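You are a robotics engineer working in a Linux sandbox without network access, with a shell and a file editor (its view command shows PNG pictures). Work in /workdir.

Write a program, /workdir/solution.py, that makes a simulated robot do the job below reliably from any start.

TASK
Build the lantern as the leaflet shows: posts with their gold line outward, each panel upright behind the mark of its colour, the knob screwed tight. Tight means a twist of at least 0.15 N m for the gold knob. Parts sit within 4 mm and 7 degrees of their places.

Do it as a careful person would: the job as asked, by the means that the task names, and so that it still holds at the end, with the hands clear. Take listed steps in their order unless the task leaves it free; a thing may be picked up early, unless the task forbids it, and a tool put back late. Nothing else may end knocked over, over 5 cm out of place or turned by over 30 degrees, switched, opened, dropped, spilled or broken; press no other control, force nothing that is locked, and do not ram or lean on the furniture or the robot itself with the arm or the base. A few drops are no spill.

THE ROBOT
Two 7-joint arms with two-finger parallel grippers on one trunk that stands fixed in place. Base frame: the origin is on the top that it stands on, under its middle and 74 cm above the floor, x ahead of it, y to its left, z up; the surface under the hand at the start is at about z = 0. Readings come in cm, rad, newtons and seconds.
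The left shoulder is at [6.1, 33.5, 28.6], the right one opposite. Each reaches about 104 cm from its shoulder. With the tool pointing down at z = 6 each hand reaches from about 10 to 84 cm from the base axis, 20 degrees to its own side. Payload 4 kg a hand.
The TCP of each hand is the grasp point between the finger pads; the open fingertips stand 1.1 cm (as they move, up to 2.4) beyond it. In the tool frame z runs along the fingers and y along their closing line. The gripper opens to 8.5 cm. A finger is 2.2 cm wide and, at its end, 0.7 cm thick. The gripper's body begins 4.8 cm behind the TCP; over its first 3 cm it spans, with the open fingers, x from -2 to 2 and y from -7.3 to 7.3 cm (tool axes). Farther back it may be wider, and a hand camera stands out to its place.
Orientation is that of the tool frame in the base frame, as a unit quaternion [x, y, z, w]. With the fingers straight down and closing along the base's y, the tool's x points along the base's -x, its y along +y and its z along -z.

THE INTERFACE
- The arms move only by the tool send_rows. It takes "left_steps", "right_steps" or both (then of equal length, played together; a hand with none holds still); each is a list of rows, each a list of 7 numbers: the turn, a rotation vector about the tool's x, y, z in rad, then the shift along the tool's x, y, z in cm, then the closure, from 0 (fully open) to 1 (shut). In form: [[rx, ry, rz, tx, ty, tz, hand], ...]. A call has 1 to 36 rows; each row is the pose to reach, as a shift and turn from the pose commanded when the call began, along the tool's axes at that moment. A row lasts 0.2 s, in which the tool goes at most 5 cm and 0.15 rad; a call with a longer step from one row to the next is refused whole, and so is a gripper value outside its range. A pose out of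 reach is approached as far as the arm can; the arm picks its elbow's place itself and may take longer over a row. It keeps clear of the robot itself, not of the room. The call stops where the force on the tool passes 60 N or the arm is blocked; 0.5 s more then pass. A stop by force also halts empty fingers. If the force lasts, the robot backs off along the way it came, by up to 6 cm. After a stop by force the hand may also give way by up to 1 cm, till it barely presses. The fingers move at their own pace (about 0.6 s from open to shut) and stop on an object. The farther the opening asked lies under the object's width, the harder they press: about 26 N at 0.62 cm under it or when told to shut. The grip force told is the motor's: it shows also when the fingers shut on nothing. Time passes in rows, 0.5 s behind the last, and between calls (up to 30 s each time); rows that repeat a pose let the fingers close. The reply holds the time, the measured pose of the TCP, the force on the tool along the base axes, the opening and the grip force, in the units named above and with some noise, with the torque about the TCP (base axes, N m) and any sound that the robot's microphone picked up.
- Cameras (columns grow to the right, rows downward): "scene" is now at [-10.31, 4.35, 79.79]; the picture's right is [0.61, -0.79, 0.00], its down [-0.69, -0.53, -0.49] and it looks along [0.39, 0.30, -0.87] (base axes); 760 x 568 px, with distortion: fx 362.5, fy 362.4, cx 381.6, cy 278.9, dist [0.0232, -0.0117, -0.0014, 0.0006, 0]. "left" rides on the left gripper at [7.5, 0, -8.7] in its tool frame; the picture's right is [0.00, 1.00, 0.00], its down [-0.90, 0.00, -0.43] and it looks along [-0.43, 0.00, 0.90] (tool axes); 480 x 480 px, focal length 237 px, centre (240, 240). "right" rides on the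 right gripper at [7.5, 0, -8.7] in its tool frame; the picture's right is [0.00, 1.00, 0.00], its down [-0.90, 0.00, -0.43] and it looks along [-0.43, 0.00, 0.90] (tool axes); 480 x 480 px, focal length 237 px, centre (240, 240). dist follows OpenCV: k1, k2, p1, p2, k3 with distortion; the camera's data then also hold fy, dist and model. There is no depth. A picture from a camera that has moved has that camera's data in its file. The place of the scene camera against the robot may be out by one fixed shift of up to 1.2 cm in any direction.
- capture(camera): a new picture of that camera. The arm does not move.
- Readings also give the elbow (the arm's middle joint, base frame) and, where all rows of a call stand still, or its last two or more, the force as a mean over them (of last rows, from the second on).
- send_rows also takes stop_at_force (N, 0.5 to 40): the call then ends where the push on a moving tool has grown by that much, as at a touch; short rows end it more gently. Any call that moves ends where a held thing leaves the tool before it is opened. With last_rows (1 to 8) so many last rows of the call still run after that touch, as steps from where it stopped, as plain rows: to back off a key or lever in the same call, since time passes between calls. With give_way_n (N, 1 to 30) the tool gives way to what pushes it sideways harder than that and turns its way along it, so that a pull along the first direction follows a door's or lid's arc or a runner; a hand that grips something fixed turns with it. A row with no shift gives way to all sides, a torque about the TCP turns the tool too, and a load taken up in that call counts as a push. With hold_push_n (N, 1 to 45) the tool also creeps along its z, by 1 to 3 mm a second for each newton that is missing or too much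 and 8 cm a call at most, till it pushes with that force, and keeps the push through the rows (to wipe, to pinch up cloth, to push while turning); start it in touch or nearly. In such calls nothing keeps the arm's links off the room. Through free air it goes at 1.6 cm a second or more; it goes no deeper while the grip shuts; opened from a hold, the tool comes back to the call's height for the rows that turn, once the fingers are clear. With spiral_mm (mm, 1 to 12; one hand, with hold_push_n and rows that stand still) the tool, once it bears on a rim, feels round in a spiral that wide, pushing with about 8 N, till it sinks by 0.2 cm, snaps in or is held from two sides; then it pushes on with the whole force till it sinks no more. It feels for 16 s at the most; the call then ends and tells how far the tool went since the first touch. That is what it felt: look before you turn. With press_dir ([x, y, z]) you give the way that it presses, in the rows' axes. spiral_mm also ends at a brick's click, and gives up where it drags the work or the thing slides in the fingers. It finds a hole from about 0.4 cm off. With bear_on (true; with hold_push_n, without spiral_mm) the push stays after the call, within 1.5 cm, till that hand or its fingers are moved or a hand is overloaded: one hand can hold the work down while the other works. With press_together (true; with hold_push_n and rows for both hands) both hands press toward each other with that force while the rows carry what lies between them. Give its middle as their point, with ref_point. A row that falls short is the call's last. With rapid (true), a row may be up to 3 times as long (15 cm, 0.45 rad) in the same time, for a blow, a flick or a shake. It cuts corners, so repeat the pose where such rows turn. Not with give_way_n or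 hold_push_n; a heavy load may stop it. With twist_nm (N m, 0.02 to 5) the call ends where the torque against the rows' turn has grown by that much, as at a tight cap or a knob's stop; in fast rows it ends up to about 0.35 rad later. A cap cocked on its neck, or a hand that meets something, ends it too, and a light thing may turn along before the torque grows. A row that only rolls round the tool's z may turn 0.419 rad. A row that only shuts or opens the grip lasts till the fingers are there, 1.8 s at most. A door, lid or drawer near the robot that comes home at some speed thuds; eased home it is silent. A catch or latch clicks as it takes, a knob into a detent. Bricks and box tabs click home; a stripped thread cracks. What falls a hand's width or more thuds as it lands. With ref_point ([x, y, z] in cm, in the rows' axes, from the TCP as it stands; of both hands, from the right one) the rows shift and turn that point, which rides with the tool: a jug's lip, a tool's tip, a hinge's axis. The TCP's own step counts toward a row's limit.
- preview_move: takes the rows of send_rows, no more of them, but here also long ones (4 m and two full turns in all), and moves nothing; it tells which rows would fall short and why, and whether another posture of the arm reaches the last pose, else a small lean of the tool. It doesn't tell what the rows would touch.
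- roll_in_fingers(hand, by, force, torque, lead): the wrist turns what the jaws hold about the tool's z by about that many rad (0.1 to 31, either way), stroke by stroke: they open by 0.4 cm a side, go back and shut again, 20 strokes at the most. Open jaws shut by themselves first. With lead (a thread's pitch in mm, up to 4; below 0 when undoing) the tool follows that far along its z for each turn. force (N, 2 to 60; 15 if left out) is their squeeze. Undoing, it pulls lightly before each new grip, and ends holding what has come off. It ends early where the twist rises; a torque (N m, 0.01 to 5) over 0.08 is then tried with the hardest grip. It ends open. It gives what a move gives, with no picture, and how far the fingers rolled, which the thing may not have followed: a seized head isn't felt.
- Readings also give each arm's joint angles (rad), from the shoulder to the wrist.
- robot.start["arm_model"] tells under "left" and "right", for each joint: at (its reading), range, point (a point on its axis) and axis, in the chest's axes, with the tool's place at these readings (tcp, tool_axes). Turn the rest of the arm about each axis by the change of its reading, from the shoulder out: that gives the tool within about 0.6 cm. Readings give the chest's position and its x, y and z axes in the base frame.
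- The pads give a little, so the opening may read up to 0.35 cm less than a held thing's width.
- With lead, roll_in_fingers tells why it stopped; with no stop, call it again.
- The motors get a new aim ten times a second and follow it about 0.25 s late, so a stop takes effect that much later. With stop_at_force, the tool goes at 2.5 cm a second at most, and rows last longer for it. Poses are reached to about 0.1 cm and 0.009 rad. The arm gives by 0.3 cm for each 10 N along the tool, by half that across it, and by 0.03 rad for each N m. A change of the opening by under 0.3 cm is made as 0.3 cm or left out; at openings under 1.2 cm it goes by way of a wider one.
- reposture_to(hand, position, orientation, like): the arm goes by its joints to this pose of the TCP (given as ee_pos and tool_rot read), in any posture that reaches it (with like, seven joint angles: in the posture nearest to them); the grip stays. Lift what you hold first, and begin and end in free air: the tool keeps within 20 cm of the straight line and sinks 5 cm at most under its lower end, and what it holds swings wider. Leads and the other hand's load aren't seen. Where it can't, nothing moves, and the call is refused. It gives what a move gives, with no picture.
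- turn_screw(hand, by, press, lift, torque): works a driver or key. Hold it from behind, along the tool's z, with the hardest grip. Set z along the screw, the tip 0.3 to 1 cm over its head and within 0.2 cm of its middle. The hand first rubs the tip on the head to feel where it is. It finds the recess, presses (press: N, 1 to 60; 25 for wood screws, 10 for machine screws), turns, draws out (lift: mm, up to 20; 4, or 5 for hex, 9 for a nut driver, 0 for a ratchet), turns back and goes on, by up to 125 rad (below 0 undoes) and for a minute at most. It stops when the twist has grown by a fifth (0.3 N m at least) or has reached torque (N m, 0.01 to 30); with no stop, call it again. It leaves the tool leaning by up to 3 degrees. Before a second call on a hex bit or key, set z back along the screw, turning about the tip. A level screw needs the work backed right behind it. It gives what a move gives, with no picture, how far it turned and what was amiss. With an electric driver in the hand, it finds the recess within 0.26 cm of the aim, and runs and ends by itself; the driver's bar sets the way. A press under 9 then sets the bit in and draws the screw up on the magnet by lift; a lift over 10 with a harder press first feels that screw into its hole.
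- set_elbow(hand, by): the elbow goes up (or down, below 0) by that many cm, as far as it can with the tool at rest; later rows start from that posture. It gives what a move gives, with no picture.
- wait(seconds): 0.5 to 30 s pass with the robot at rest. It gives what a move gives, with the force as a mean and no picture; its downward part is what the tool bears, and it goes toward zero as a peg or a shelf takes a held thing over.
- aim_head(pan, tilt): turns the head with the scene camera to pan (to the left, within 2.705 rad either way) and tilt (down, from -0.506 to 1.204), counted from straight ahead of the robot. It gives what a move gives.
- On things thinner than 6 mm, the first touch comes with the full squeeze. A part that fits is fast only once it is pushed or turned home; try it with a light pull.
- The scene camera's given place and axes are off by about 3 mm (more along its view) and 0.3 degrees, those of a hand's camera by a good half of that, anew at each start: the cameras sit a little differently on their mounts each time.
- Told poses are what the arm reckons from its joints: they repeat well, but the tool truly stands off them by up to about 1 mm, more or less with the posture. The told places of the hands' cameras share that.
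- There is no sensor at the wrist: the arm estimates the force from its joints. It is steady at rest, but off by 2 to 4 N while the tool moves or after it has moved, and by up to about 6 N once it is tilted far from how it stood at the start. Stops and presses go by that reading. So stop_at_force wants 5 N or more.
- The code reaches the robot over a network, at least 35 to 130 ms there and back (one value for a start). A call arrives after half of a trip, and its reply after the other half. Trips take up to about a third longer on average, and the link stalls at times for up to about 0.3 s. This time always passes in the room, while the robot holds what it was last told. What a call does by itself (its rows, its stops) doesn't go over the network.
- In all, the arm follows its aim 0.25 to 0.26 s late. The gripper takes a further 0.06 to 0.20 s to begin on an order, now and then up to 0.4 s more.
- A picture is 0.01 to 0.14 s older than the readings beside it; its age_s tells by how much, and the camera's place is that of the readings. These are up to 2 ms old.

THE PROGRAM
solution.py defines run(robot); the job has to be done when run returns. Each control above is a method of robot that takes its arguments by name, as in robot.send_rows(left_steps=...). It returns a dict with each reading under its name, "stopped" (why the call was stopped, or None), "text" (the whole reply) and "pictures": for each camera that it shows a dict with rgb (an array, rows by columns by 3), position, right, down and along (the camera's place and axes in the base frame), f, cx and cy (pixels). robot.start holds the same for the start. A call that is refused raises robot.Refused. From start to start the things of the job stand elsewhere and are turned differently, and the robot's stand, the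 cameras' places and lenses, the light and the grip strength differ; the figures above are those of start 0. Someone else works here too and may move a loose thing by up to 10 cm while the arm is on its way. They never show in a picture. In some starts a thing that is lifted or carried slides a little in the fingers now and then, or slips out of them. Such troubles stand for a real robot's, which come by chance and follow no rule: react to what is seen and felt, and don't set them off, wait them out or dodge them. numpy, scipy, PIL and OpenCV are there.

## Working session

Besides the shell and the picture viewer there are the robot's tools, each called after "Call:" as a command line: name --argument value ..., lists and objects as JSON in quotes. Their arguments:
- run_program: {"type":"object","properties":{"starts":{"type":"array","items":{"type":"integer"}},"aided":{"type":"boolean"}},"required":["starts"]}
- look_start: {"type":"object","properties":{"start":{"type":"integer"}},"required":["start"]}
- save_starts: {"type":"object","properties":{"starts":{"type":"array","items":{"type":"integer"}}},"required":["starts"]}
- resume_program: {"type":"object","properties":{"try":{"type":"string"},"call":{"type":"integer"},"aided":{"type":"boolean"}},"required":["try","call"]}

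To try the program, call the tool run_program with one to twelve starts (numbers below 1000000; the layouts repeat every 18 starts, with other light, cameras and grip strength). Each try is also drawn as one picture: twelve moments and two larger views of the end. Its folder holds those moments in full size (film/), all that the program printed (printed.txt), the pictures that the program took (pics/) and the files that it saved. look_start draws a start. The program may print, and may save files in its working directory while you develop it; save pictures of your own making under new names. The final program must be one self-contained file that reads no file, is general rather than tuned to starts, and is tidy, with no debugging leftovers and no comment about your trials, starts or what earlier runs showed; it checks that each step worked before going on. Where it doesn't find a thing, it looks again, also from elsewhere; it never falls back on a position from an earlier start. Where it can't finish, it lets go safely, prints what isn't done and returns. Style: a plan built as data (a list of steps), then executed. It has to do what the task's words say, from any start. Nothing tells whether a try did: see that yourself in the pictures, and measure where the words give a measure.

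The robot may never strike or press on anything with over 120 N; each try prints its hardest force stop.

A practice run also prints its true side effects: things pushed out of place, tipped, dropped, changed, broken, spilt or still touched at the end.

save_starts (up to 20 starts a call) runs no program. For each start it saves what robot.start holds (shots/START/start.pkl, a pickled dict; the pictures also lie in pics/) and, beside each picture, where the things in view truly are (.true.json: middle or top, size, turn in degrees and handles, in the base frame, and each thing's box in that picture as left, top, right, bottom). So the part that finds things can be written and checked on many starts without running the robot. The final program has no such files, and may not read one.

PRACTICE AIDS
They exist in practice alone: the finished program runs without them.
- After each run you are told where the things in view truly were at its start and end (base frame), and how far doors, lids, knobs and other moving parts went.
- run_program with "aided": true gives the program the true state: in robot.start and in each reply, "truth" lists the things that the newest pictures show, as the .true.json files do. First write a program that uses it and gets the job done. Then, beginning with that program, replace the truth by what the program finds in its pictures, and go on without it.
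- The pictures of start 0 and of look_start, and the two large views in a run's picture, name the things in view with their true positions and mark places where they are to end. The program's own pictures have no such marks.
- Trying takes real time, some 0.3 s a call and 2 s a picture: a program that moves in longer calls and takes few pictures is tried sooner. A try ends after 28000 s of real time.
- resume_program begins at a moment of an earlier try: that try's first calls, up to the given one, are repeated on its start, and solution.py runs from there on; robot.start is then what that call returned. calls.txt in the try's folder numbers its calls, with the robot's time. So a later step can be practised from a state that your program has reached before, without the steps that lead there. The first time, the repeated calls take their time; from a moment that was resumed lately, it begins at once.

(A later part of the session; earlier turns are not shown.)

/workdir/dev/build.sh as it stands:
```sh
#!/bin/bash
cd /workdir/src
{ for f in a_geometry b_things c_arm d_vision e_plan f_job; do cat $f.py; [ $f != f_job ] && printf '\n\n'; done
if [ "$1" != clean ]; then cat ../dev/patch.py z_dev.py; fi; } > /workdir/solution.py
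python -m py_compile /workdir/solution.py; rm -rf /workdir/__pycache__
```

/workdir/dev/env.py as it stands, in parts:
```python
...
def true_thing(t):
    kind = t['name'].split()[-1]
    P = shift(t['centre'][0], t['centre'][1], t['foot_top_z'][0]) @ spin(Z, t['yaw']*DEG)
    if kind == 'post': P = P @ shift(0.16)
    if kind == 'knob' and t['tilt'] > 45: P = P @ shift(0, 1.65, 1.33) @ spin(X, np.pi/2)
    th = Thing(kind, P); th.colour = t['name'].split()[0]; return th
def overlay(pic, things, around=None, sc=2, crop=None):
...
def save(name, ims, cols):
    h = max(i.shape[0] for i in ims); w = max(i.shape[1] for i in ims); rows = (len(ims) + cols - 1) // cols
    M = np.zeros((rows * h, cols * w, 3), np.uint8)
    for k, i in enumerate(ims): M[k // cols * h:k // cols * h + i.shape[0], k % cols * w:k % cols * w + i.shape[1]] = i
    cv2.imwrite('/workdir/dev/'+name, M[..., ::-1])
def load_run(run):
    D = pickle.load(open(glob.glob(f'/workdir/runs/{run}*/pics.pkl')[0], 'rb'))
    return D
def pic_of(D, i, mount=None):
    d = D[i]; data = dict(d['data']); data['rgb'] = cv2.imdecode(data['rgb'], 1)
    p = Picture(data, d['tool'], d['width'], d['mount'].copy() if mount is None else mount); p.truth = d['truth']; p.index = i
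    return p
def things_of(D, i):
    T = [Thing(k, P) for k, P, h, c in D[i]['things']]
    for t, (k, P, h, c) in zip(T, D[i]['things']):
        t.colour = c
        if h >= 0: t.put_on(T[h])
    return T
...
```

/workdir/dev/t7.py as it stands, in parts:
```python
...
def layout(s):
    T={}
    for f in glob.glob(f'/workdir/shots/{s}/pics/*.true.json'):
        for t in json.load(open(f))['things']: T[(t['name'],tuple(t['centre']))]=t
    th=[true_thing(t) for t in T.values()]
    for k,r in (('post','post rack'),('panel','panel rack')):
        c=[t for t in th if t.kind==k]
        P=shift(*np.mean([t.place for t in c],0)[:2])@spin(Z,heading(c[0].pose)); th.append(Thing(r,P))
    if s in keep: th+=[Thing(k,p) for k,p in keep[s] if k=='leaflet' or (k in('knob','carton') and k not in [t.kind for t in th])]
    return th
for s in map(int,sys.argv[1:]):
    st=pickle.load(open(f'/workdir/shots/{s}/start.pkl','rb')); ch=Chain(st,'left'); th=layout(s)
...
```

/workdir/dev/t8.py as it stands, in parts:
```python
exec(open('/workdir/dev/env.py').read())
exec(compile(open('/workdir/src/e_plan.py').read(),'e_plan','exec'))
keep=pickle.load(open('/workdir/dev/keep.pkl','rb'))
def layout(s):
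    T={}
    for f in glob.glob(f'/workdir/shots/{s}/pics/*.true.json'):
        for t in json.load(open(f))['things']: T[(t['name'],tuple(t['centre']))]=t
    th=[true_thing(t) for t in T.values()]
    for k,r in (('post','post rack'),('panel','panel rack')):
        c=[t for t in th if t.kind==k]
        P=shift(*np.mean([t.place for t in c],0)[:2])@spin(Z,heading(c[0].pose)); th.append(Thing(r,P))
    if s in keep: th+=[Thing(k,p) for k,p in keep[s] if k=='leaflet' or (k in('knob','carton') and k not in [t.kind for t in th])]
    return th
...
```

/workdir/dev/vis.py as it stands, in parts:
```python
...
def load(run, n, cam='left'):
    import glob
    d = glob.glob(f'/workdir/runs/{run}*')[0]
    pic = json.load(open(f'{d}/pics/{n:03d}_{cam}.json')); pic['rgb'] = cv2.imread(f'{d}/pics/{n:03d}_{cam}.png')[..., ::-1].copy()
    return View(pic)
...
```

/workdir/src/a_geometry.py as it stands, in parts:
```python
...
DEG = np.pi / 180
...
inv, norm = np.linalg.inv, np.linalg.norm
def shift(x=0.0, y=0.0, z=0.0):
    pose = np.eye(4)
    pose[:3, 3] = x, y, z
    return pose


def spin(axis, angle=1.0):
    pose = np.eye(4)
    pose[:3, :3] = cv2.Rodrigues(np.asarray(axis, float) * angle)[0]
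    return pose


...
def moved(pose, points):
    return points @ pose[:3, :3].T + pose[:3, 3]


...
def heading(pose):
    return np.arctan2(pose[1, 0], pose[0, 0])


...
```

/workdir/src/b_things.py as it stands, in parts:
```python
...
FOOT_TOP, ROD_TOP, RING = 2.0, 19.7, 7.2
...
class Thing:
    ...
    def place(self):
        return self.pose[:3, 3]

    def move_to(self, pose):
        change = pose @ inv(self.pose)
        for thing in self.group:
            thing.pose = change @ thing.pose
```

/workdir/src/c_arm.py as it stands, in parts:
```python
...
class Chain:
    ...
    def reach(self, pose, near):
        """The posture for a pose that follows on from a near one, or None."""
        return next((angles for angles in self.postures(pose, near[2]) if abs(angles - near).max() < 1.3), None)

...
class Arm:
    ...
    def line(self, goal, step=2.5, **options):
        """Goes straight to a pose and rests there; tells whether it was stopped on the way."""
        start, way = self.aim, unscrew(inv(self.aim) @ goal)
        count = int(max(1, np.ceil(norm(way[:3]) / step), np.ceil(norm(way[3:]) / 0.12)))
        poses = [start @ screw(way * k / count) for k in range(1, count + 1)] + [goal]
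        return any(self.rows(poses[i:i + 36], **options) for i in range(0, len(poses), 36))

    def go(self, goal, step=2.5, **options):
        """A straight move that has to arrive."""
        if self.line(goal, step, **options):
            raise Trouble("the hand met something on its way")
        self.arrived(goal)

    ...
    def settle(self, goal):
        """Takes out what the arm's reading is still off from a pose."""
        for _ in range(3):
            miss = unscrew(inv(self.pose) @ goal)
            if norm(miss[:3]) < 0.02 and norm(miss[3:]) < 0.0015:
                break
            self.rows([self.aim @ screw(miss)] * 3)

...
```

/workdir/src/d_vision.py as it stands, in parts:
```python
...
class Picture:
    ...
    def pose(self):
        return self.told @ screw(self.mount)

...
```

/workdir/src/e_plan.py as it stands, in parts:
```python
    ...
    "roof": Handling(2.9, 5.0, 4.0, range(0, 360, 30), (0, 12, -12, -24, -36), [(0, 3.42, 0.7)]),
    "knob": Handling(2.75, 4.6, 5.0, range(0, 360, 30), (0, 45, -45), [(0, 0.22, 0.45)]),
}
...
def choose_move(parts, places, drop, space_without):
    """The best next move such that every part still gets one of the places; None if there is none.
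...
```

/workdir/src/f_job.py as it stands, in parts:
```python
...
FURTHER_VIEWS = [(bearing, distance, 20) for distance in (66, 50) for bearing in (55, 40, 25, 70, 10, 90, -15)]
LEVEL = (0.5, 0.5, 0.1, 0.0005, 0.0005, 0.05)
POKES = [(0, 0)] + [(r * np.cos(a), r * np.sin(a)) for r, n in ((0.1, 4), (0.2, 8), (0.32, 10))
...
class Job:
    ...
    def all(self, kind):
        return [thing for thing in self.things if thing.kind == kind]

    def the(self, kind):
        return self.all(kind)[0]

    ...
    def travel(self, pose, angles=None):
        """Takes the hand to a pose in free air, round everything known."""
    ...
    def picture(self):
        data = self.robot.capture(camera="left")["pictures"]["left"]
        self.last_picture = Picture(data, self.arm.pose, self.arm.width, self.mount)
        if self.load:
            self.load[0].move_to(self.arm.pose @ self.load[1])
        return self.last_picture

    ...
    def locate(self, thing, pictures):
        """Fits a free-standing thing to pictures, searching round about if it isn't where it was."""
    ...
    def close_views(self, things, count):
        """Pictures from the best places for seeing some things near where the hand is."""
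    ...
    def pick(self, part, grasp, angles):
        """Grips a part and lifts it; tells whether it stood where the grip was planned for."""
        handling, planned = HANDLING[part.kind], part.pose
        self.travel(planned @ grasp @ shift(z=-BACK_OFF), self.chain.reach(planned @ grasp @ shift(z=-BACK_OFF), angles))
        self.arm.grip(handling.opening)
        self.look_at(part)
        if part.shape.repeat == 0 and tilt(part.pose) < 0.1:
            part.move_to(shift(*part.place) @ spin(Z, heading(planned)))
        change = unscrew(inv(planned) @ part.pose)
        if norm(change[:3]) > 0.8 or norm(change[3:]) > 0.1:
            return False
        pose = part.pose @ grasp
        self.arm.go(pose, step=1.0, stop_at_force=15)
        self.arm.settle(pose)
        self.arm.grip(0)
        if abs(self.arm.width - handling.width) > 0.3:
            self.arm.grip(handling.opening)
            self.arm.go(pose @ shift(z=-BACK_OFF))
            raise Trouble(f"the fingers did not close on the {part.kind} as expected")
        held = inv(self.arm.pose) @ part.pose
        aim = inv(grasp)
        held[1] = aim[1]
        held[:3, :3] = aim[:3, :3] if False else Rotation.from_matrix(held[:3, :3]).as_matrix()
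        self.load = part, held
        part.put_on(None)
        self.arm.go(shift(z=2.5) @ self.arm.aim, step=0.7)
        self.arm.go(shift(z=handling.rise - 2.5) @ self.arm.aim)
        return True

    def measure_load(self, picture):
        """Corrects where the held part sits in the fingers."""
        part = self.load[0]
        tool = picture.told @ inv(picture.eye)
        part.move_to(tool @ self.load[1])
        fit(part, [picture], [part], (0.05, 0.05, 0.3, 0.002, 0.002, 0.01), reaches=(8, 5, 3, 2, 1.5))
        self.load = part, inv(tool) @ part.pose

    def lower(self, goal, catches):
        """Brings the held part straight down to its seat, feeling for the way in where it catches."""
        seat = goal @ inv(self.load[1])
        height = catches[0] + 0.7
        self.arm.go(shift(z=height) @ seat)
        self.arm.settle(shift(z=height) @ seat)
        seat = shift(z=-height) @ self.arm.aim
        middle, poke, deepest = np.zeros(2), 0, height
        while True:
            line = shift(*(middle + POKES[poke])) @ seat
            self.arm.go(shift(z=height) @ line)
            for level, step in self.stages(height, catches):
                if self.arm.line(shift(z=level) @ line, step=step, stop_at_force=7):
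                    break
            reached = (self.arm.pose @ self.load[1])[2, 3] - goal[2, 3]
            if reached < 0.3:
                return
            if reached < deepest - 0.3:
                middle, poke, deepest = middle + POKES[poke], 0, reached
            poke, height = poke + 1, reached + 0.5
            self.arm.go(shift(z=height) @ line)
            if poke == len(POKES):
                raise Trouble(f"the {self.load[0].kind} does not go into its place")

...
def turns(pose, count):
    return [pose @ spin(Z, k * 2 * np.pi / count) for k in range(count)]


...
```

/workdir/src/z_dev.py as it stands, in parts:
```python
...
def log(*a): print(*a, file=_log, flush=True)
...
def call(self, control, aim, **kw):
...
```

View /workdir/runs/012_start3/film.png

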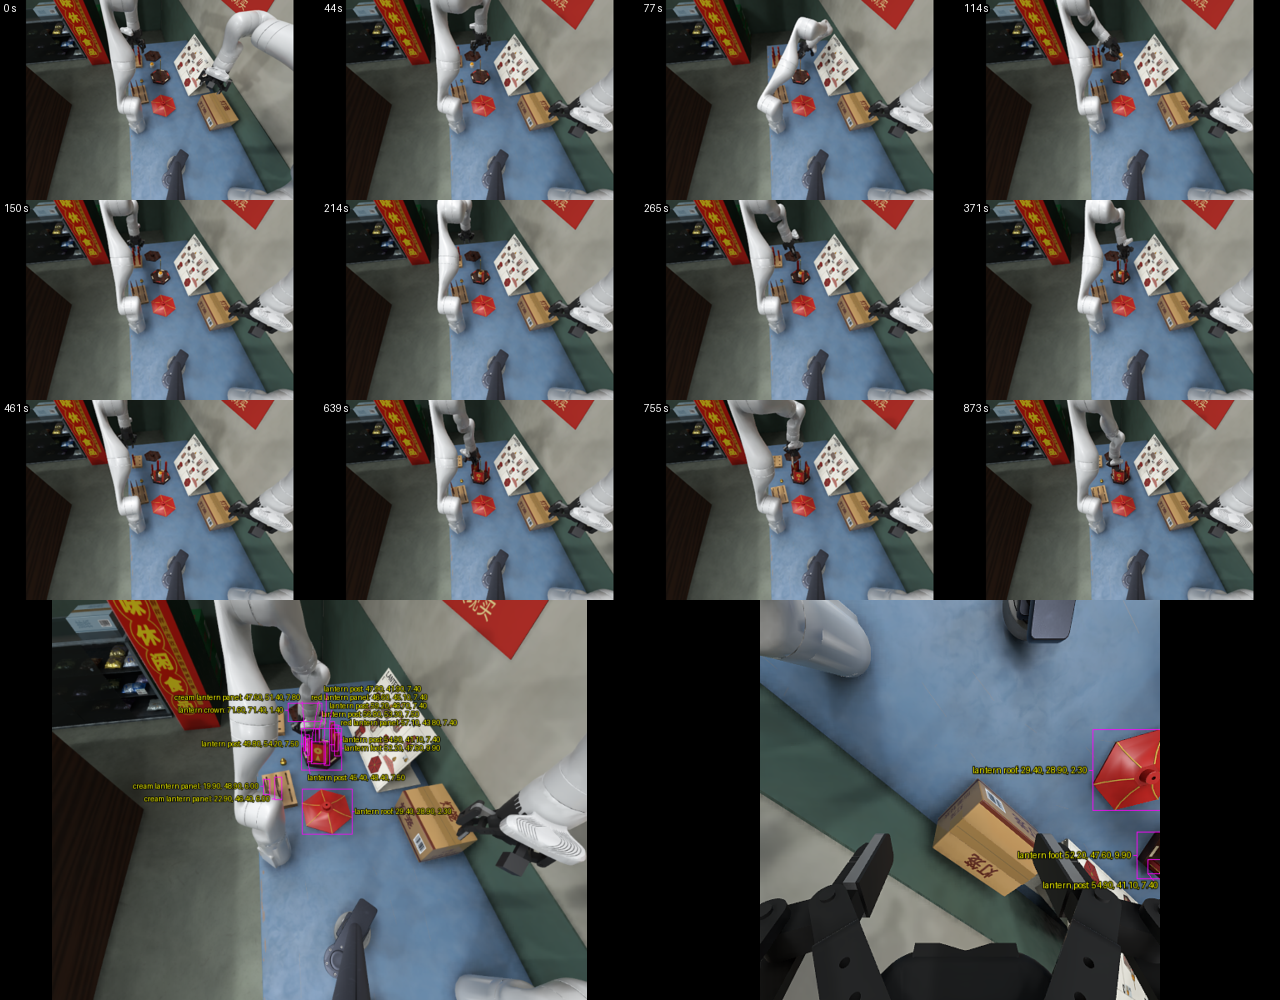

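```bash
cd /workdir; awk '/ASSEMBLE.*panel/{f=1} f' runs/012_start3/log.txt | grep -v agree | sed 's/stopped in row [0-9]* (left hand): //' | cut -c1-150 | head -120
```

```text
ASSEMBLE #310 panel red
 moves panel ['2.2@10', '2.3@10', '2.6@25'] q [-0.64 0.42 0.00 2.05 -0.05 0.84 -0.19] [-0.15 0.51 0.00 1.82 0.22 0.87 1.18] 2.5s
  fit panel rack [62, 63] share 0.94 d [0.03 -0.06 0.07] [0 0 -0] z -0.07 
  fit panel [62, 63] share 0.49 d [-0.00 0.04 0.00] [-3 0 1] z 0.53 TRUE-est [-0.14 0.10 0.07] yaw 0.1 tilt 2
  fit foot [64, 65] share 0.89 d [-0.02 -0.01 -0.05] [0 0 0] z -0.16 TRUE-est [-0.01 -0.07 0.21] yaw 0.4 tilt 0
  fit panel [66] share 0.93 d [-0.01 0.00 0.11] [0 -0 1] z 16.02 TRUE-est [0.02 -0.05 -0.02] yaw 0.3 tilt 0
LOWER #331
   #332 send t556 [46.65 44.48 26.04] e [-0.01 0.02 0.03] F [-1 -1 -0] w 0.4
   #333 send t557 [46.66 44.47 25.99] e [-0.00 0.03 0.01] F [-2 -0 -1] w 0.4
   #334 send t558 [46.66 44.47 25.99] e [-0.00 0.03 -0.00] F [-2 -0 -1] w 0.4
   #335 send t560 [46.69 44.46 25.96] e [0.03 0.03 -0.05] F [-2 -0 -1] w 0.4
   #336 send t560 [46.69 44.46 25.97] e [0.03 0.03 -0.04] F [-2 -0 -1] w 0.4
   #337 send t561 [46.67 44.46 25.86] e [0.01 0.03 0.05] F [-2 -0 -1] w 0.4
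   #338 send t564 [46.68 44.44 24.80] e [0.02 0.01 -0.01] F [-1 -1 -1] w 0.4
   #339 send t565 [46.65 44.45 24.61] e [-0.01 0.02 0.05] F [-0 -1 -1] w 0.4
   #340 send t567 [46.65 44.45 23.56] e [-0.01 0.02 -0.00] F [0 -1 0] w 0.4
   #341 send t572 [46.61 44.45 13.60] e [-0.05 0.02 -0.01] F [-1 -1 -0] w 0.4
   #342 send t574 [46.69 44.45 13.31] e [0.03 0.02 0.50] F [-1 -1 -0] w 0.4 TOUCH
LET_GO #342 foot
   #343 send t575 [46.70 44.46 13.30] e [0.01 0.01 -0.01] F [-0 -1 -1] w 1.99
   #344 send t577 [47.11 43.36 20.16] e [-0.06 0.03 -0.04] F [-2 -1 -0] w 1.99
CHECK_SEATED #344 panel
  fit foot [67, 68] share 0.96 d [0.04 -0.04 -0.04] [0 0 0] z -0.20 TRUE-est [-0.06 -0.07 0.25] yaw 0.4 tilt 0
  fit panel [67, 68] share 0.87 d [-0.01 0.00 0.08] [6 -4 -3] z 1.89 TRUE-est [-0.06 0.01 0.11] yaw 0.5 tilt 0
ASSEMBLE #348 panel red
 moves panel ['2.3@10', '2.6@25'] q [-0.74 0.41 0.00 2.07 -0.03 0.84 -0.11] [-0.49 0.56 0.00 1.72 -0.15 0.72 -2.42] 2.1s
  fit panel rack [69, 70] share 0.94 d [0.03 0.04 0.06] [-0 -0 1] z -0.01 
  fit panel [69, 70] share 0.51 d [-0.20 0.00 0.00] [-5 -0 0] z 0.59 TRUE-est [0.04 0.23 0.01] yaw 0.0 tilt 2
  fit foot [71, 72] share 0.94 d [-0.08 -0.00 0.00] [0 0 -1] z -0.19 TRUE-est [-0.02 -0.01 0.24] yaw 0.4 tilt 0
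  fit panel [73] share 0.91 d [-0.00 0.01 0.00] [0 -0 1] z 15.78 TRUE-est [-0.25 0.07 0.02] yaw 0.3 tilt 0
LOWER #369
   #370 send t620 [52.02 53.89 26.07] e [-0.08 -0.01 -0.04] F [1 1 0] w 0.4
   #371 send t621 [52.12 53.94 26.18] e [-0.06 0.02 0.03] F [1 1 0] w 0.4
   #372 send t622 [52.17 53.86 26.05] e [0.01 -0.02 -0.02] F [1 1 1] w 0.4
   #373 send t623 [52.05 53.94 26.12] e [-0.04 0.02 -0.01] F [1 1 -0] w 0.4
   #374 send t624 [52.06 53.94 26.14] e [-0.03 0.02 0.01] F [1 1 -0] w 0.4
   #375 send t625 [52.09 53.95 25.92] e [0.00 0.03 -0.01] F [1 1 -0] w 0.4
   #376 send t627 [52.10 53.94 24.96] e [0.01 0.02 0.03] F [0 1 1] w 0.4
   #377 send t628 [52.09 53.93 24.70] e [0.00 0.01 0.02] F [0 0 1] w 0.4
   #378 send t630 [52.06 53.92 23.64] e [-0.03 -0.00 -0.04] F [-1 0 1] w 0.4
   #379 send t635 [52.14 53.92 13.71] e [0.05 -0.00 -0.02] F [3 0 0] w 0.4
   #380 send t637 [52.18 53.91 13.40] e [0.09 -0.01 0.47] F [3 0 0] w 0.4 TOUCH
LET_GO #380 foot
   #381 send t639 [52.19 53.91 13.39] e [0.01 0.00 -0.01] F [2 0 -1] w 1.99
   #382 send t641 [51.00 54.09 20.26] e [0.04 0.00 -0.03] F [-0 0 -1] w 1.99
CHECK_SEATED #382 panel
  fit foot [74, 75] share 0.93 d [-0.00 -0.03 0.05] [0 0 1] z -0.14 TRUE-est [-0.04 0.01 0.19] yaw 0.4 tilt 0
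  fit panel [74, 75] share 0.94 d [0.02 0.02 -0.04] [5 6 -13] z 1.82 TRUE-est [-0.09 0.02 0.18] yaw 1.1 tilt 0
ASSEMBLE #386 panel red
 moves panel ['2.6@25'] q [-0.86 0.56 0.00 1.88 -0.01 1.14 -0.01] [-0.01 0.55 0.00 1.85 0.67 0.57 1.69] 1.0s
  fit panel rack [76, 77] share 0.97 d [0.00 -0.01 -0.01] [-0 -0 3] z -0.02 
  fit panel [76, 77] share 0.46 d [0.05 0.01 0.00] [-4 -0 -1] z 0.58 TRUE-est [-0.14 0.07 0.02] yaw -0.1 tilt 2
  fit foot [78, 79] share 0.87 d [0.05 0.09 -0.01] [0 0 0] z -0.15 TRUE-est [0.00 -0.08 0.20] yaw 0.4 tilt 0
  fit panel [80] share 0.98 d [-0.00 -0.01 0.04] [-0 -0 -1] z 15.93 TRUE-est [-0.02 0.03 -0.03] yaw 0.5 tilt 0
LOWER #407
   #408 send t685 [57.00 43.86 26.22] e [-0.05 -0.01 0.03] F [1 -1 0] w 0.4
   #409 send t686 [57.11 43.87 26.16] e [0.02 -0.02 -0.00] F [1 -1 0] w 0.4
   #410 send t688 [56.99 43.88 26.19] e [-0.04 -0.01 -0.00] F [1 -0 0] w 0.4
   #411 send t689 [57.08 43.83 26.19] e [-0.00 -0.06 -0.00] F [1 -0 0] w 0.4
   #412 send t690 [57.09 43.84 26.19] e [0.01 -0.05 -0.00] F [1 -0 0] w 0.4
   #413 send t691 [57.07 43.85 25.96] e [-0.01 -0.04 -0.03] F [1 -1 0] w 0.4
   #414 send t693 [57.14 43.91 24.92] e [0.06 0.02 -0.07] F [-0 -0 1] w 0.4
   #415 send t694 [57.13 43.89 24.74] e [0.05 0.00 -0.00] F [0 -0 1] w 0.4
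   #416 send t696 [57.09 43.87 23.75] e [0.01 -0.02 0.01] F [-0 1 1] w 0.4
   #417 send t701 [57.10 43.88 13.79] e [0.02 -0.01 -0.00] F [1 0 -1] w 0.4
   #418 send t703 [57.15 43.80 13.43] e [0.07 -0.09 0.44] F [0 0 -0] w 0.4 TOUCH
LET_GO #418 foot
   #419 send t704 [57.15 43.80 13.43] e [0.00 0.00 0.00] F [0 1 -1] w 1.99
   #420 send t706 [55.37 41.40 19.77] e [-0.04 -0.03 -0.01] F [1 0 0] w 1.99
CHECK_SEATED #420 panel
  fit foot [81, 82] share 0.91 d [-0.01 -0.02 0.05] [0 0 -1] z -0.10 TRUE-est [-0.01 -0.07 0.15] yaw 0.4 tilt 0
  fit panel [81, 82] share 0.69 d [-0.01 -0.01 0.20] [-4 -8 6] z 2.10 TRUE-est [0.00 -0.01 -0.10] yaw 0.1 tilt 0
ASSEMBLE #426 panel cream
 moves panel ['2.6@18', '2.6@25', '3.6@18'] q [-0.60 0.36 0.00 2.21 -0.11 0.87 -0.19] [-0.30 0.42 0.00 2.03 0.41 0.47 2.18] 1.9s
  fit panel rack [83, 84] share 0.83 d [0.07 -0.02 0.09] [0 -0 -1] z 0.07 
  fit panel [83, 84] share 0.41 d [0.12 0.02 0.00] [-9 -0 -0] z 0.67 TRUE-est [-0.27 -0.06 -0.07] yaw -0.0 tilt 3
  fit foot [85, 86] share 0.94 d [0.00 -0.04 -0.06] [0 0 1] z -0.16 TRUE-est [-0.04 -0.05 0.21] yaw 0.3 tilt 0
  fit panel [87] share 0.88 d [-0.01 -0.03 0.09] [0 -0 -3] z 16.03 TRUE-est [0.12 0.13 -0.13] yaw 0.4 tilt 0
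LOWER #447
   #448 send t755 [47.29 51.52 26.07] e [-0.01 -0.02 -0.00] F [1 0 0] w 0.4
   #449 send t756 [47.29 51.52 26.09] e [-0.02 -0.03 0.01] F [0 0 0] w 0.4
   #450 send t757 [47.29 51.52 26.08] e [-0.03 -0.05 0.02] F [0 0 0] w 0.4
   #451 send t758 [47.34 51.54 26.08] e [0.01 -0.05 0.02] F [0 -0 -0] w 0.4
   #452 send t759 [47.34 51.54 26.09] e [0.01 -0.05 0.03] F [-0 -0 -0] w 0.4
   #453 send t760 [47.31 51.54 25.87] e [-0.02 -0.05 0.01] F [0 -0 0] w 0.4
   #454 send t762 [47.33 51.57 24.82] e [0.00 -0.02 -0.04] F [-1 0 0] w 0.4
   #455 send t763 [47.32 51.58 24.60] e [-0.01 -0.01 -0.01] F [-0 0 0] w 0.4
   #456 send t766 [47.35 51.57 23.60] e [0.02 -0.02 -0.01] F [-1 0 -1] w 0.4
   #457 send t770 [47.26 51.51 13.62] e [-0.07 -0.08 -0.04] F [-2 -1 2] w 0.4
   #458 send t772 [47.30 51.50 13.54] e [-0.03 -0.09 0.68] F [-1 1 2] w 0.4 TOUCH
   #459 send t773 [47.31 51.63 13.94] e [-0.02 0.04 -0.08] F [-2 -1 -1] w 0.4
   #460 send t774 [47.36 51.66 14.00] e [-0.07 0.07 -0.02] F [-3 -1 0] w 0.4
   #461 send t775 [47.41 51.59 13.69] e [-0.02 0.00 0.03] F [-3 -1 2] w 0.4
   #462 send t776 [47.46 51.60 13.53] e [0.03 0.01 0.67] F [-2 1 0] w 0.4 TOUCH
   #463 send t778 [47.37 51.67 13.94] e [-0.06 0.08 -0.07] F [-1 1 0] w 0.4
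   #464 send t778 [47.33 51.67 13.99] e [0.00 -0.02 -0.02] F [-1 1 0] w 0.4
   #465 send t779 [47.34 51.72 13.58] e [0.01 0.03 -0.08] F [-2 0 1] w 0.4
   #466 send t781 [47.32 51.67 13.50] e [-0.01 -0.02 0.64] F [-1 1 1] w 0.4 TOUCH
   #467 send t782 [47.32 51.79 13.93] e [-0.01 0.10 -0.05] F [-2 0 0] w 0.4
   #468 send t783 [47.27 51.74 13.95] e [0.04 0.15 -0.03] F [-1 1 0] w 0.4
   #469 send t784 [47.20 51.65 13.61] e [-0.03 0.06 -0.05] F [-1 1 0] w 0.4
   #470 send t785 [47.24 51.63 13.52] e [0.01 0.04 0.66] F [-1 0 2] w 0.4 TOUCH
   #471 send t786 [47.25 51.64 14.00] e [0.02 0.05 -0.00] F [-1 1 -1] w 0.4
   #472 send t787 [47.31 51.57 13.98] e [-0.02 0.08 -0.02] F [-1 2 -1] w 0.4
   #473 send t788 [47.31 51.57 13.61] e [-0.02 0.08 -0.05] F [-1 1 -0] w 0.4
   #474 send t790 [47.33 51.53 13.55] e [0.00 0.04 0.69] F [-1 1 0] w 0.4 TOUCH
   #475 send t791 [47.32 51.51 13.96] e [-0.01 0.02 -0.07] F [-0 1 0] w 0.4
   #476 send t792 [47.48 51.62 13.94] e [-0.05 0.03 -0.09] F [-1 0 0] w 0.4
   #477 send t793 [47.47 51.60 13.65] e [-0.06 0.01 -0.01] F [-0 1 1] w 0.4
   #478 send t794 [47.47 51.58 13.52] e [-0.06 -0.01 0.66] F [-0 1 1] w 0.4 TOUCH
   #479 send t795 [47.58 51.64 13.94] e [0.05 0.05 -0.06] F [-0 0 0] w 0.4
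   #480 send t796 [47.50 51.74 13.95] e [0.03 0.01 -0.05] F [-0 -0 0] w 0.4
   #481 send t797 [47.49 51.71 13.60] e [0.02 -0.02 -0.06] F [-0 0 0] w 0.4
   #482 send t799 [47.47 51.71 13.55] e [0.00 -0.02 0.69] F [-0 0 1] w 0.4 TOUCH
   #483 send t800 [47.44 51.78 13.94] e [-0.03 0.05 -0.09] F [-2 -0 -0] w 0.4
   #484 send t801 [47.35 51.80 14.01] e [0.02 0.01 -0.02] F [-1 -2 -1] w 0.4
   #485 send t802 [47.36 51.78 13.70] e [0.03 -0.01 0.04] F [-2 -2 1] w 0.4
   #486 send t803 [47.36 51.76 13.54] e [0.03 -0.03 0.68] F [-1 0 -0] w 0.4 TOUCH
   #487 send t804 [47.32 51.79 13.93] e [-0.01 0.00 -0.09] F [-0 -2 -2] w 0.4
   #488 send t805 [47.24 51.79 14.03] e [0.06 0.06 0.01] F [2 -1 -1] w 0.4
```

```bash
cd /workdir; python - <<'EOF'
import json,glob
zs={}
for s in range(18):
    for f in glob.glob(f'shots/{s}/pics/*.true.json'):
        for t in json.load(open(f))['things']:
            if 'foot' in t['name'] or 'roof' in t['name'] or 'lamp' in t['name']: zs.setdefault(s,set()).add(t['foot_top_z'][0])
print(zs)
p='src/f_job.py'; s=open(p).read()
s=s.replace("LEVEL = (0.5, 0.5, 0.1, 0.0005, 0.0005, 0.05)","LEVEL = (0.5, 0.5, 0, 0, 0, 0.05)")
s=s.replace("""        self.arm.settle(shift(z=height) @ seat)
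        seat = shift(z=-height) @ self.arm.aim
""","").replace("        self.arm.settle(pose)\n","").replace("if reached < 0.3:","if reached < 0.4:")
open(p,'w').write(s)
p='src/e_plan.py'; s=open(p).read()
s=s.replace("(0, 45, -45), [(0, 0.22, 0.45)]","(0,), [(0, 0.3, 0.45)]")
open(p,'w').write(s)
EOF
cat > dev/patch.py <<'EOF'

DEV_WRAP = ['survey', 'calibrate', 'assemble', 'lower', 'let_go', 'check_seated']
_cal = Job.calibrate
def _calibrate(self):
    _cal(self)
    for p in self.all('post'):
        if np.cos(heading(p.pose) - 140 * DEG) < 0: p.move_to(p.pose @ spin(Z, np.pi))
Job.calibrate = _calibrate
_run0 = run
def run(robot):
    _run0(robot)
    job = _J[0]; _verbose[0] = True
    foot, knob = job.the('foot'), job.the('knob')
    for _ in range(3):
        move = choose_move([knob], [[foot.pose @ p for p in turns(shift(z=ROD_TOP), 12)]], 4, job.space)[0]
        if job.pick(knob, move.grasp, move.pick_angles): break
    above = shift(z=3) @ move.goal @ move.grasp
    seat = inv(foot.pose) @ move.goal
    job.travel(above, job.chain.reach(above, move.place_angles))
    job.locate(foot, job.close_views([foot], 2))
    job.measure_load(job.picture())
    seat = foot.pose @ seat @ inv(job.load[1])
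    job.arm.go(shift(z=0.7) @ seat)
    log('SEAT', seat[:3, 3])
    job.arm.line(shift(z=-1.5) @ seat, step=0.1, stop_at_force=7)
    job.picture()
    for i in range(3):
        job.arm.call('roll_in_fingers', None, hand='left', by=6.28, force=15, lead=1.0)
        p = job.picture(); log([t for t in p.truth if 'knob' in t['name']])
EOF
dev/build.sh
```

```text
{0: {0.0}, 1: {0.0}, 2: {0.0}, 3: {0.0}, 4: {0.0}, 5: {0.0}, 6: {0.0}, 7: {0.0}, 8: {0.0}, 9: {0.0}, 10: {0.0}, 11: {0.0}, 12: {0.0}, 13: {0.0}, 14: {0.0}, 15: {0.0}, 16: {0.0}, 17: {0.0}}
```

Call:
run_program --starts '[3]' --aided true

```text
start 3: the program ran to its end; ended at 915 s after 524 calls; force stops 0; side effects: lantern crown is still touched; picture: runs/013_start3/film.png
truly, at the start (base frame, cm): lantern foot middle [52.1, 47.7, 9.9], turned 53.0 degrees; lantern lamp middle [58.9, 62.2, 2.4], turned 121.0 degrees; lantern post middle [57.7, 83.1, 7.6], turned 132.0 degrees; red lantern panel middle [25.3, 55.4, 6.0], turned -130.0 degrees; lantern post middle [53.6, 79.4, 7.6], turned 132.0 degrees; cream lantern panel middle [19.9, 48.9, 6.0], turned -130.0 degrees; lantern post middle [49.5, 75.7, 7.6], turned 132.0 degrees; red lantern panel middle [28.4, 52.8, 6.0], turned -130.0 degrees; lantern post middle [61.0, 79.4, 7.6], turned 132.0 degrees; cream lantern panel middle [23.0, 46.4, 6.0], turned -130.0 degrees; lantern post middle [57.0, 75.7, 7.6], turned 132.0 degrees; red lantern panel middle [31.4, 50.2, 6.0], turned -130.0 degrees; lantern post middle [52.9, 72.0, 7.6], turned 132.0 degrees; cream lantern panel middle [26.0, 43.8, 6.0], turned -130.0 degrees; lantern crown middle [71.6, 71.4, 1.4], turned -126.0 degrees; lantern roof middle [29.4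, 28.9, 2.3], turned -133.0 degrees
truly, at the end (base frame, cm): lantern foot middle [52.0, 47.7, 9.9], turned 53.0 degrees; lantern lamp middle [52.0, 47.8, 4.4], turned -67.0 degrees; lantern post middle [59.0, 46.8, 7.4], turned -7.0 degrees; red lantern panel middle [56.9, 43.9, 7.4], turned 54.0 degrees; lantern post middle [49.3, 54.3, 7.4], turned 113.0 degrees; cream lantern panel middle [57.8, 50.1, 7.4], turned -68.0 degrees; lantern post middle [54.8, 41.2, 7.4], turned -67.0 degrees; red lantern panel middle [52.8, 53.9, 7.4], turned -8.0 degrees; lantern post middle [56.3, 53.3, 7.4], turned 52.0 degrees; cream lantern panel middle [47.1, 51.6, 7.4], turned 53.0 degrees; lantern post middle [45.1, 48.7, 7.4], turned 173.0 degrees; red lantern panel middle [46.3, 45.2, 7.4], turned 112.0 degrees; lantern post middle [47.7, 42.1, 7.4], turned -127.0 degrees; cream lantern panel middle [51.3, 41.5, 7.4], turned -8.0 degrees; lantern crown middle [52.0, 47.8, 23.9], turned -127.0 degrees; lantern roof middle [29.4, 28.9, 2.3], turned -133.0 degrees
^^^^^^^^^^^^^^^^^^^^^^^^^^^^^^^^^
  File "solution.py", line 1273, in g
    try: return f(self, *a, **kw)
                ~^^^^^^^^^^^^^^^^
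  File "solution.py", line 1148, in assemble
    self.locate(foot, pictures)
    ~~~~~~~~~~~^^^^^^^^^^^^^^^^
  File "solution.py", line 1012, in locate
    raise Trouble(f"the {thing.kind} is not where it was")
<run_path>.Trouble: the foot is not where it was
```

```bash
cd /workdir; cat > dev/t9.py <<'EOF'
exec(open('/workdir/dev/env.py').read())
D = load_run('013_start3'); ims=[]
for i in (2,3,20,21,24,25):
    p = pic_of(D,i); T = things_of(D,i); rack=[t for t in T if t.kind=='post rack'][0]
    c = rack.place + (0,0,9) if i<24 else p.pose[:3,3]+p.pose[:3,2]*14
    ims.append(cv2.resize(overlay(p, [], sc=4, crop=(c, 50 if i<10 else 110)), (440,440), interpolation=cv2.INTER_CUBIC))
save('o.png', ims, 3)
EOF
python dev/t9.py
```

```text
Traceback (most recent call last):
  File "/workdir/dev/t9.py", line 4, in <module>
    p = pic_of(D,i); T = things_of(D,i); rack=[t for t in T if t.kind=='post rack'][0]
                                              ~~~~~~~~~~~~~~~~~~~~~~~~~~~~~~~~~~~~~^^^
IndexError: list index out of range
```

View /workdir/dev/o.png

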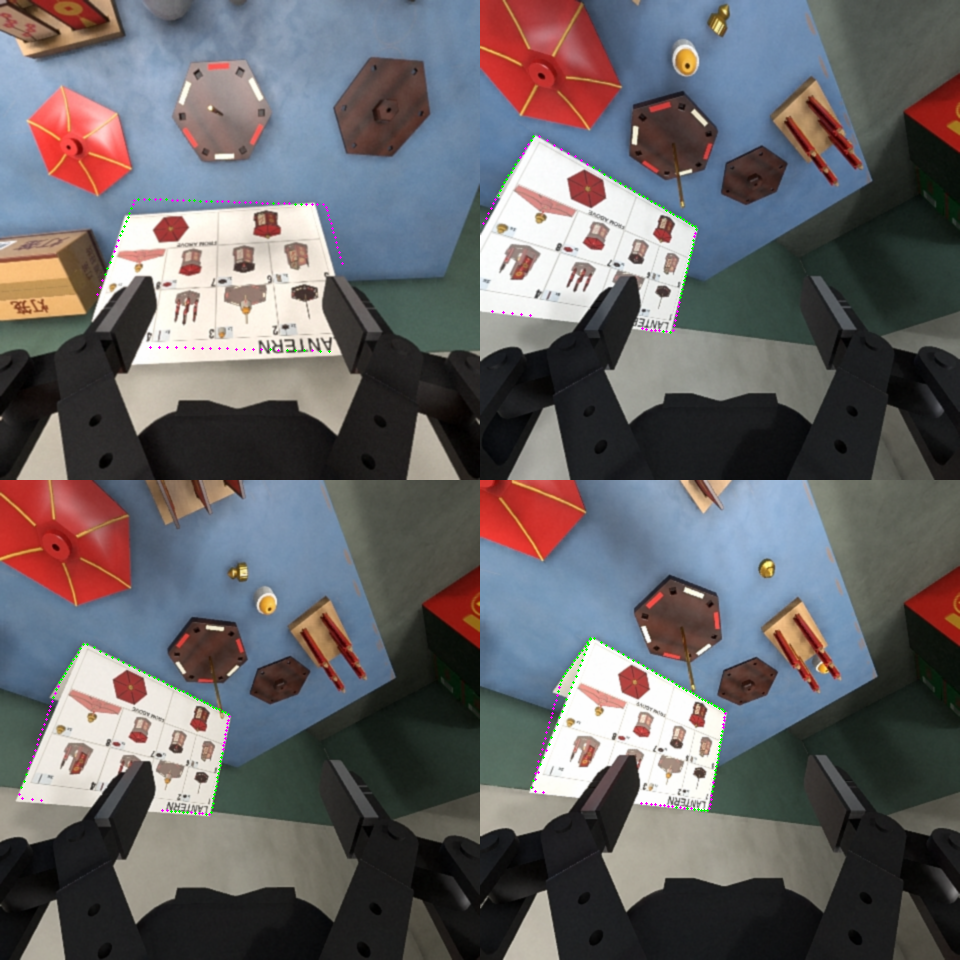

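```bash
cd /workdir; sed -i 's/T = things_of(D,i)/T = things_of(D,max(i,20))/' dev/t9.py; python dev/t9.py
```

```text
(no output)
```

View /workdir/dev/o.png

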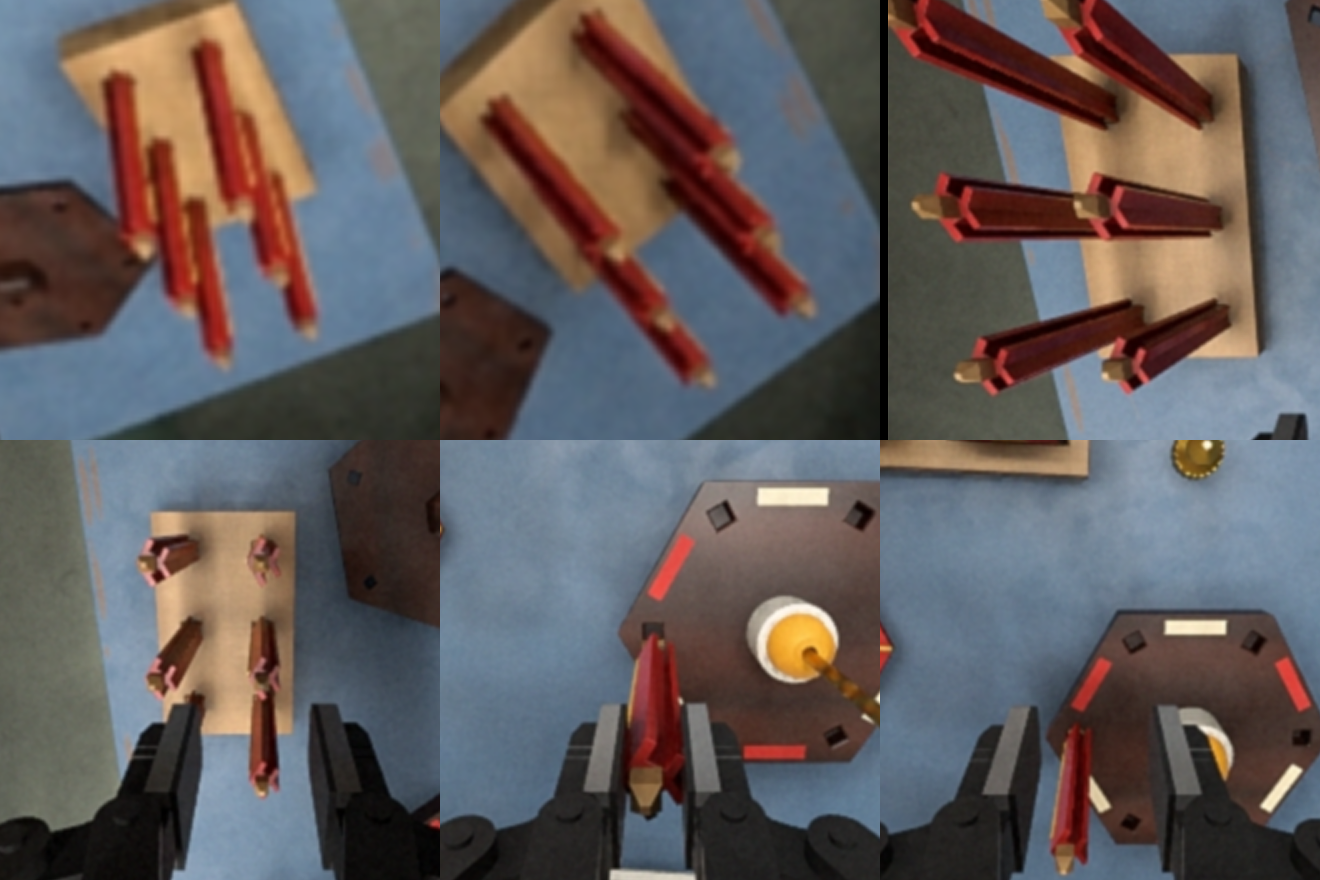

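```bash
cd /workdir; cat > dev/t9.py <<'EOF'
exec(open('/workdir/dev/t7.py').read().split('for s in map')[0])
import itertools
fig = np.full((3*330, 6*260, 3), 255, np.uint8); tilts=set()
for s in range(18):
    th = layout(s); ox, oy = s%6*260, s//6*330
    for f in glob.glob(f'/workdir/shots/{s}/pics/*.true.json'):
        tilts |= {(t['name'].split()[-1], t['tilt']) for t in json.load(open(f))['things']}
    P = lambda xy: (int(ox+250-(xy[1]+5)*2.4), int(oy+290-(xy[0]+5)*2.8*0.857))
    for t in th:
        c = moved(t.pose, t.shape.solid.corners)[:,:2]; c = c[ConvexHull(c).vertices]
        col = dict(lamp=(0,0,255), knob=(0,160,255), foot=(0,120,0)).get(t.kind,(0,0,0))
        cv2.polylines(fig, [np.array([P(x) for x in c])], True, col, 1, cv2.LINE_AA)
    cv2.circle(fig, P((6,33)), 12, (255,0,0), 2); cv2.circle(fig, P((6,33)), int(62*2.4), (255,220,220), 1); cv2.putText(fig, str(s), (ox+10, oy+30), 0, .8, (0,0,0), 2)
    lamp=[t for t in th if t.kind=='lamp'][0]; foot=[t for t in th if t.kind=='foot'][0]
    print(s, 'foot r %.0f'%norm(foot.place[:2]-(6,33)), 'lamp r %.0f'%norm(lamp.place[:2]-(6,33)), sorted((round(float(norm(t.place[:2]-lamp.place[:2])),1), t.kind) for t in th if t.kind in('post','panel'))[:2], 'knob' in [t.kind for t in th])
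print(sorted(tilts)); cv2.imwrite('/workdir/dev/o.png', fig)
EOF
python dev/t9.py
```

```text
0 foot r 20 lamp r 11 [(15.6, 'post'), (18.2, 'post')] True
1 foot r 45 lamp r 51 [(26.9, 'panel'), (30.2, 'panel')] True
2 foot r 50 lamp r 39 [(12.8, 'panel'), (14.3, 'panel')] True
3 foot r 48 lamp r 60 [(11.6, 'post'), (13.8, 'post')] True
4 foot r 48 lamp r 38 [(12.9, 'panel'), (13.0, 'panel')] True
5 foot r 59 lamp r 53 [(12.2, 'post'), (14.2, 'post')] True
6 foot r 50 lamp r 42 [(17.5, 'panel'), (18.3, 'panel')] True
7 foot r 52 lamp r 82 [(7.8, 'post'), (8.6, 'post')] True
8 foot r 52 lamp r 48 [(9.3, 'post'), (10.7, 'post')] True
9 foot r 69 lamp r 52 [(20.4, 'panel'), (21.5, 'panel')] False
10 foot r 48 lamp r 46 [(12.8, 'post'), (13.4, 'post')] True
11 foot r 55 lamp r 41 [(13.6, 'post'), (16.0, 'post')] False
12 foot r 45 lamp r 46 [(16.9, 'post'), (18.5, 'post')] True
13 foot r 47 lamp r 48 [(6.9, 'post'), (8.3, 'post')] True
14 foot r 47 lamp r 48 [(14.5, 'post'), (14.7, 'post')] False
15 foot r 54 lamp r 51 [(9.8, 'panel'), (11.8, 'panel')] False
16 foot r 42 lamp r 51 [(12.8, 'post'), (14.1, 'post')] True
17 foot r 53 lamp r 36 [(11.9, 'panel'), (13.8, 'panel')] True
[('carton', 0), ('crown', 0), ('foot', 0), ('knob', 0), ('knob', 90), ('lamp', 0), ('panel', 2), ('post', 0), ('roof', 0)]
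```

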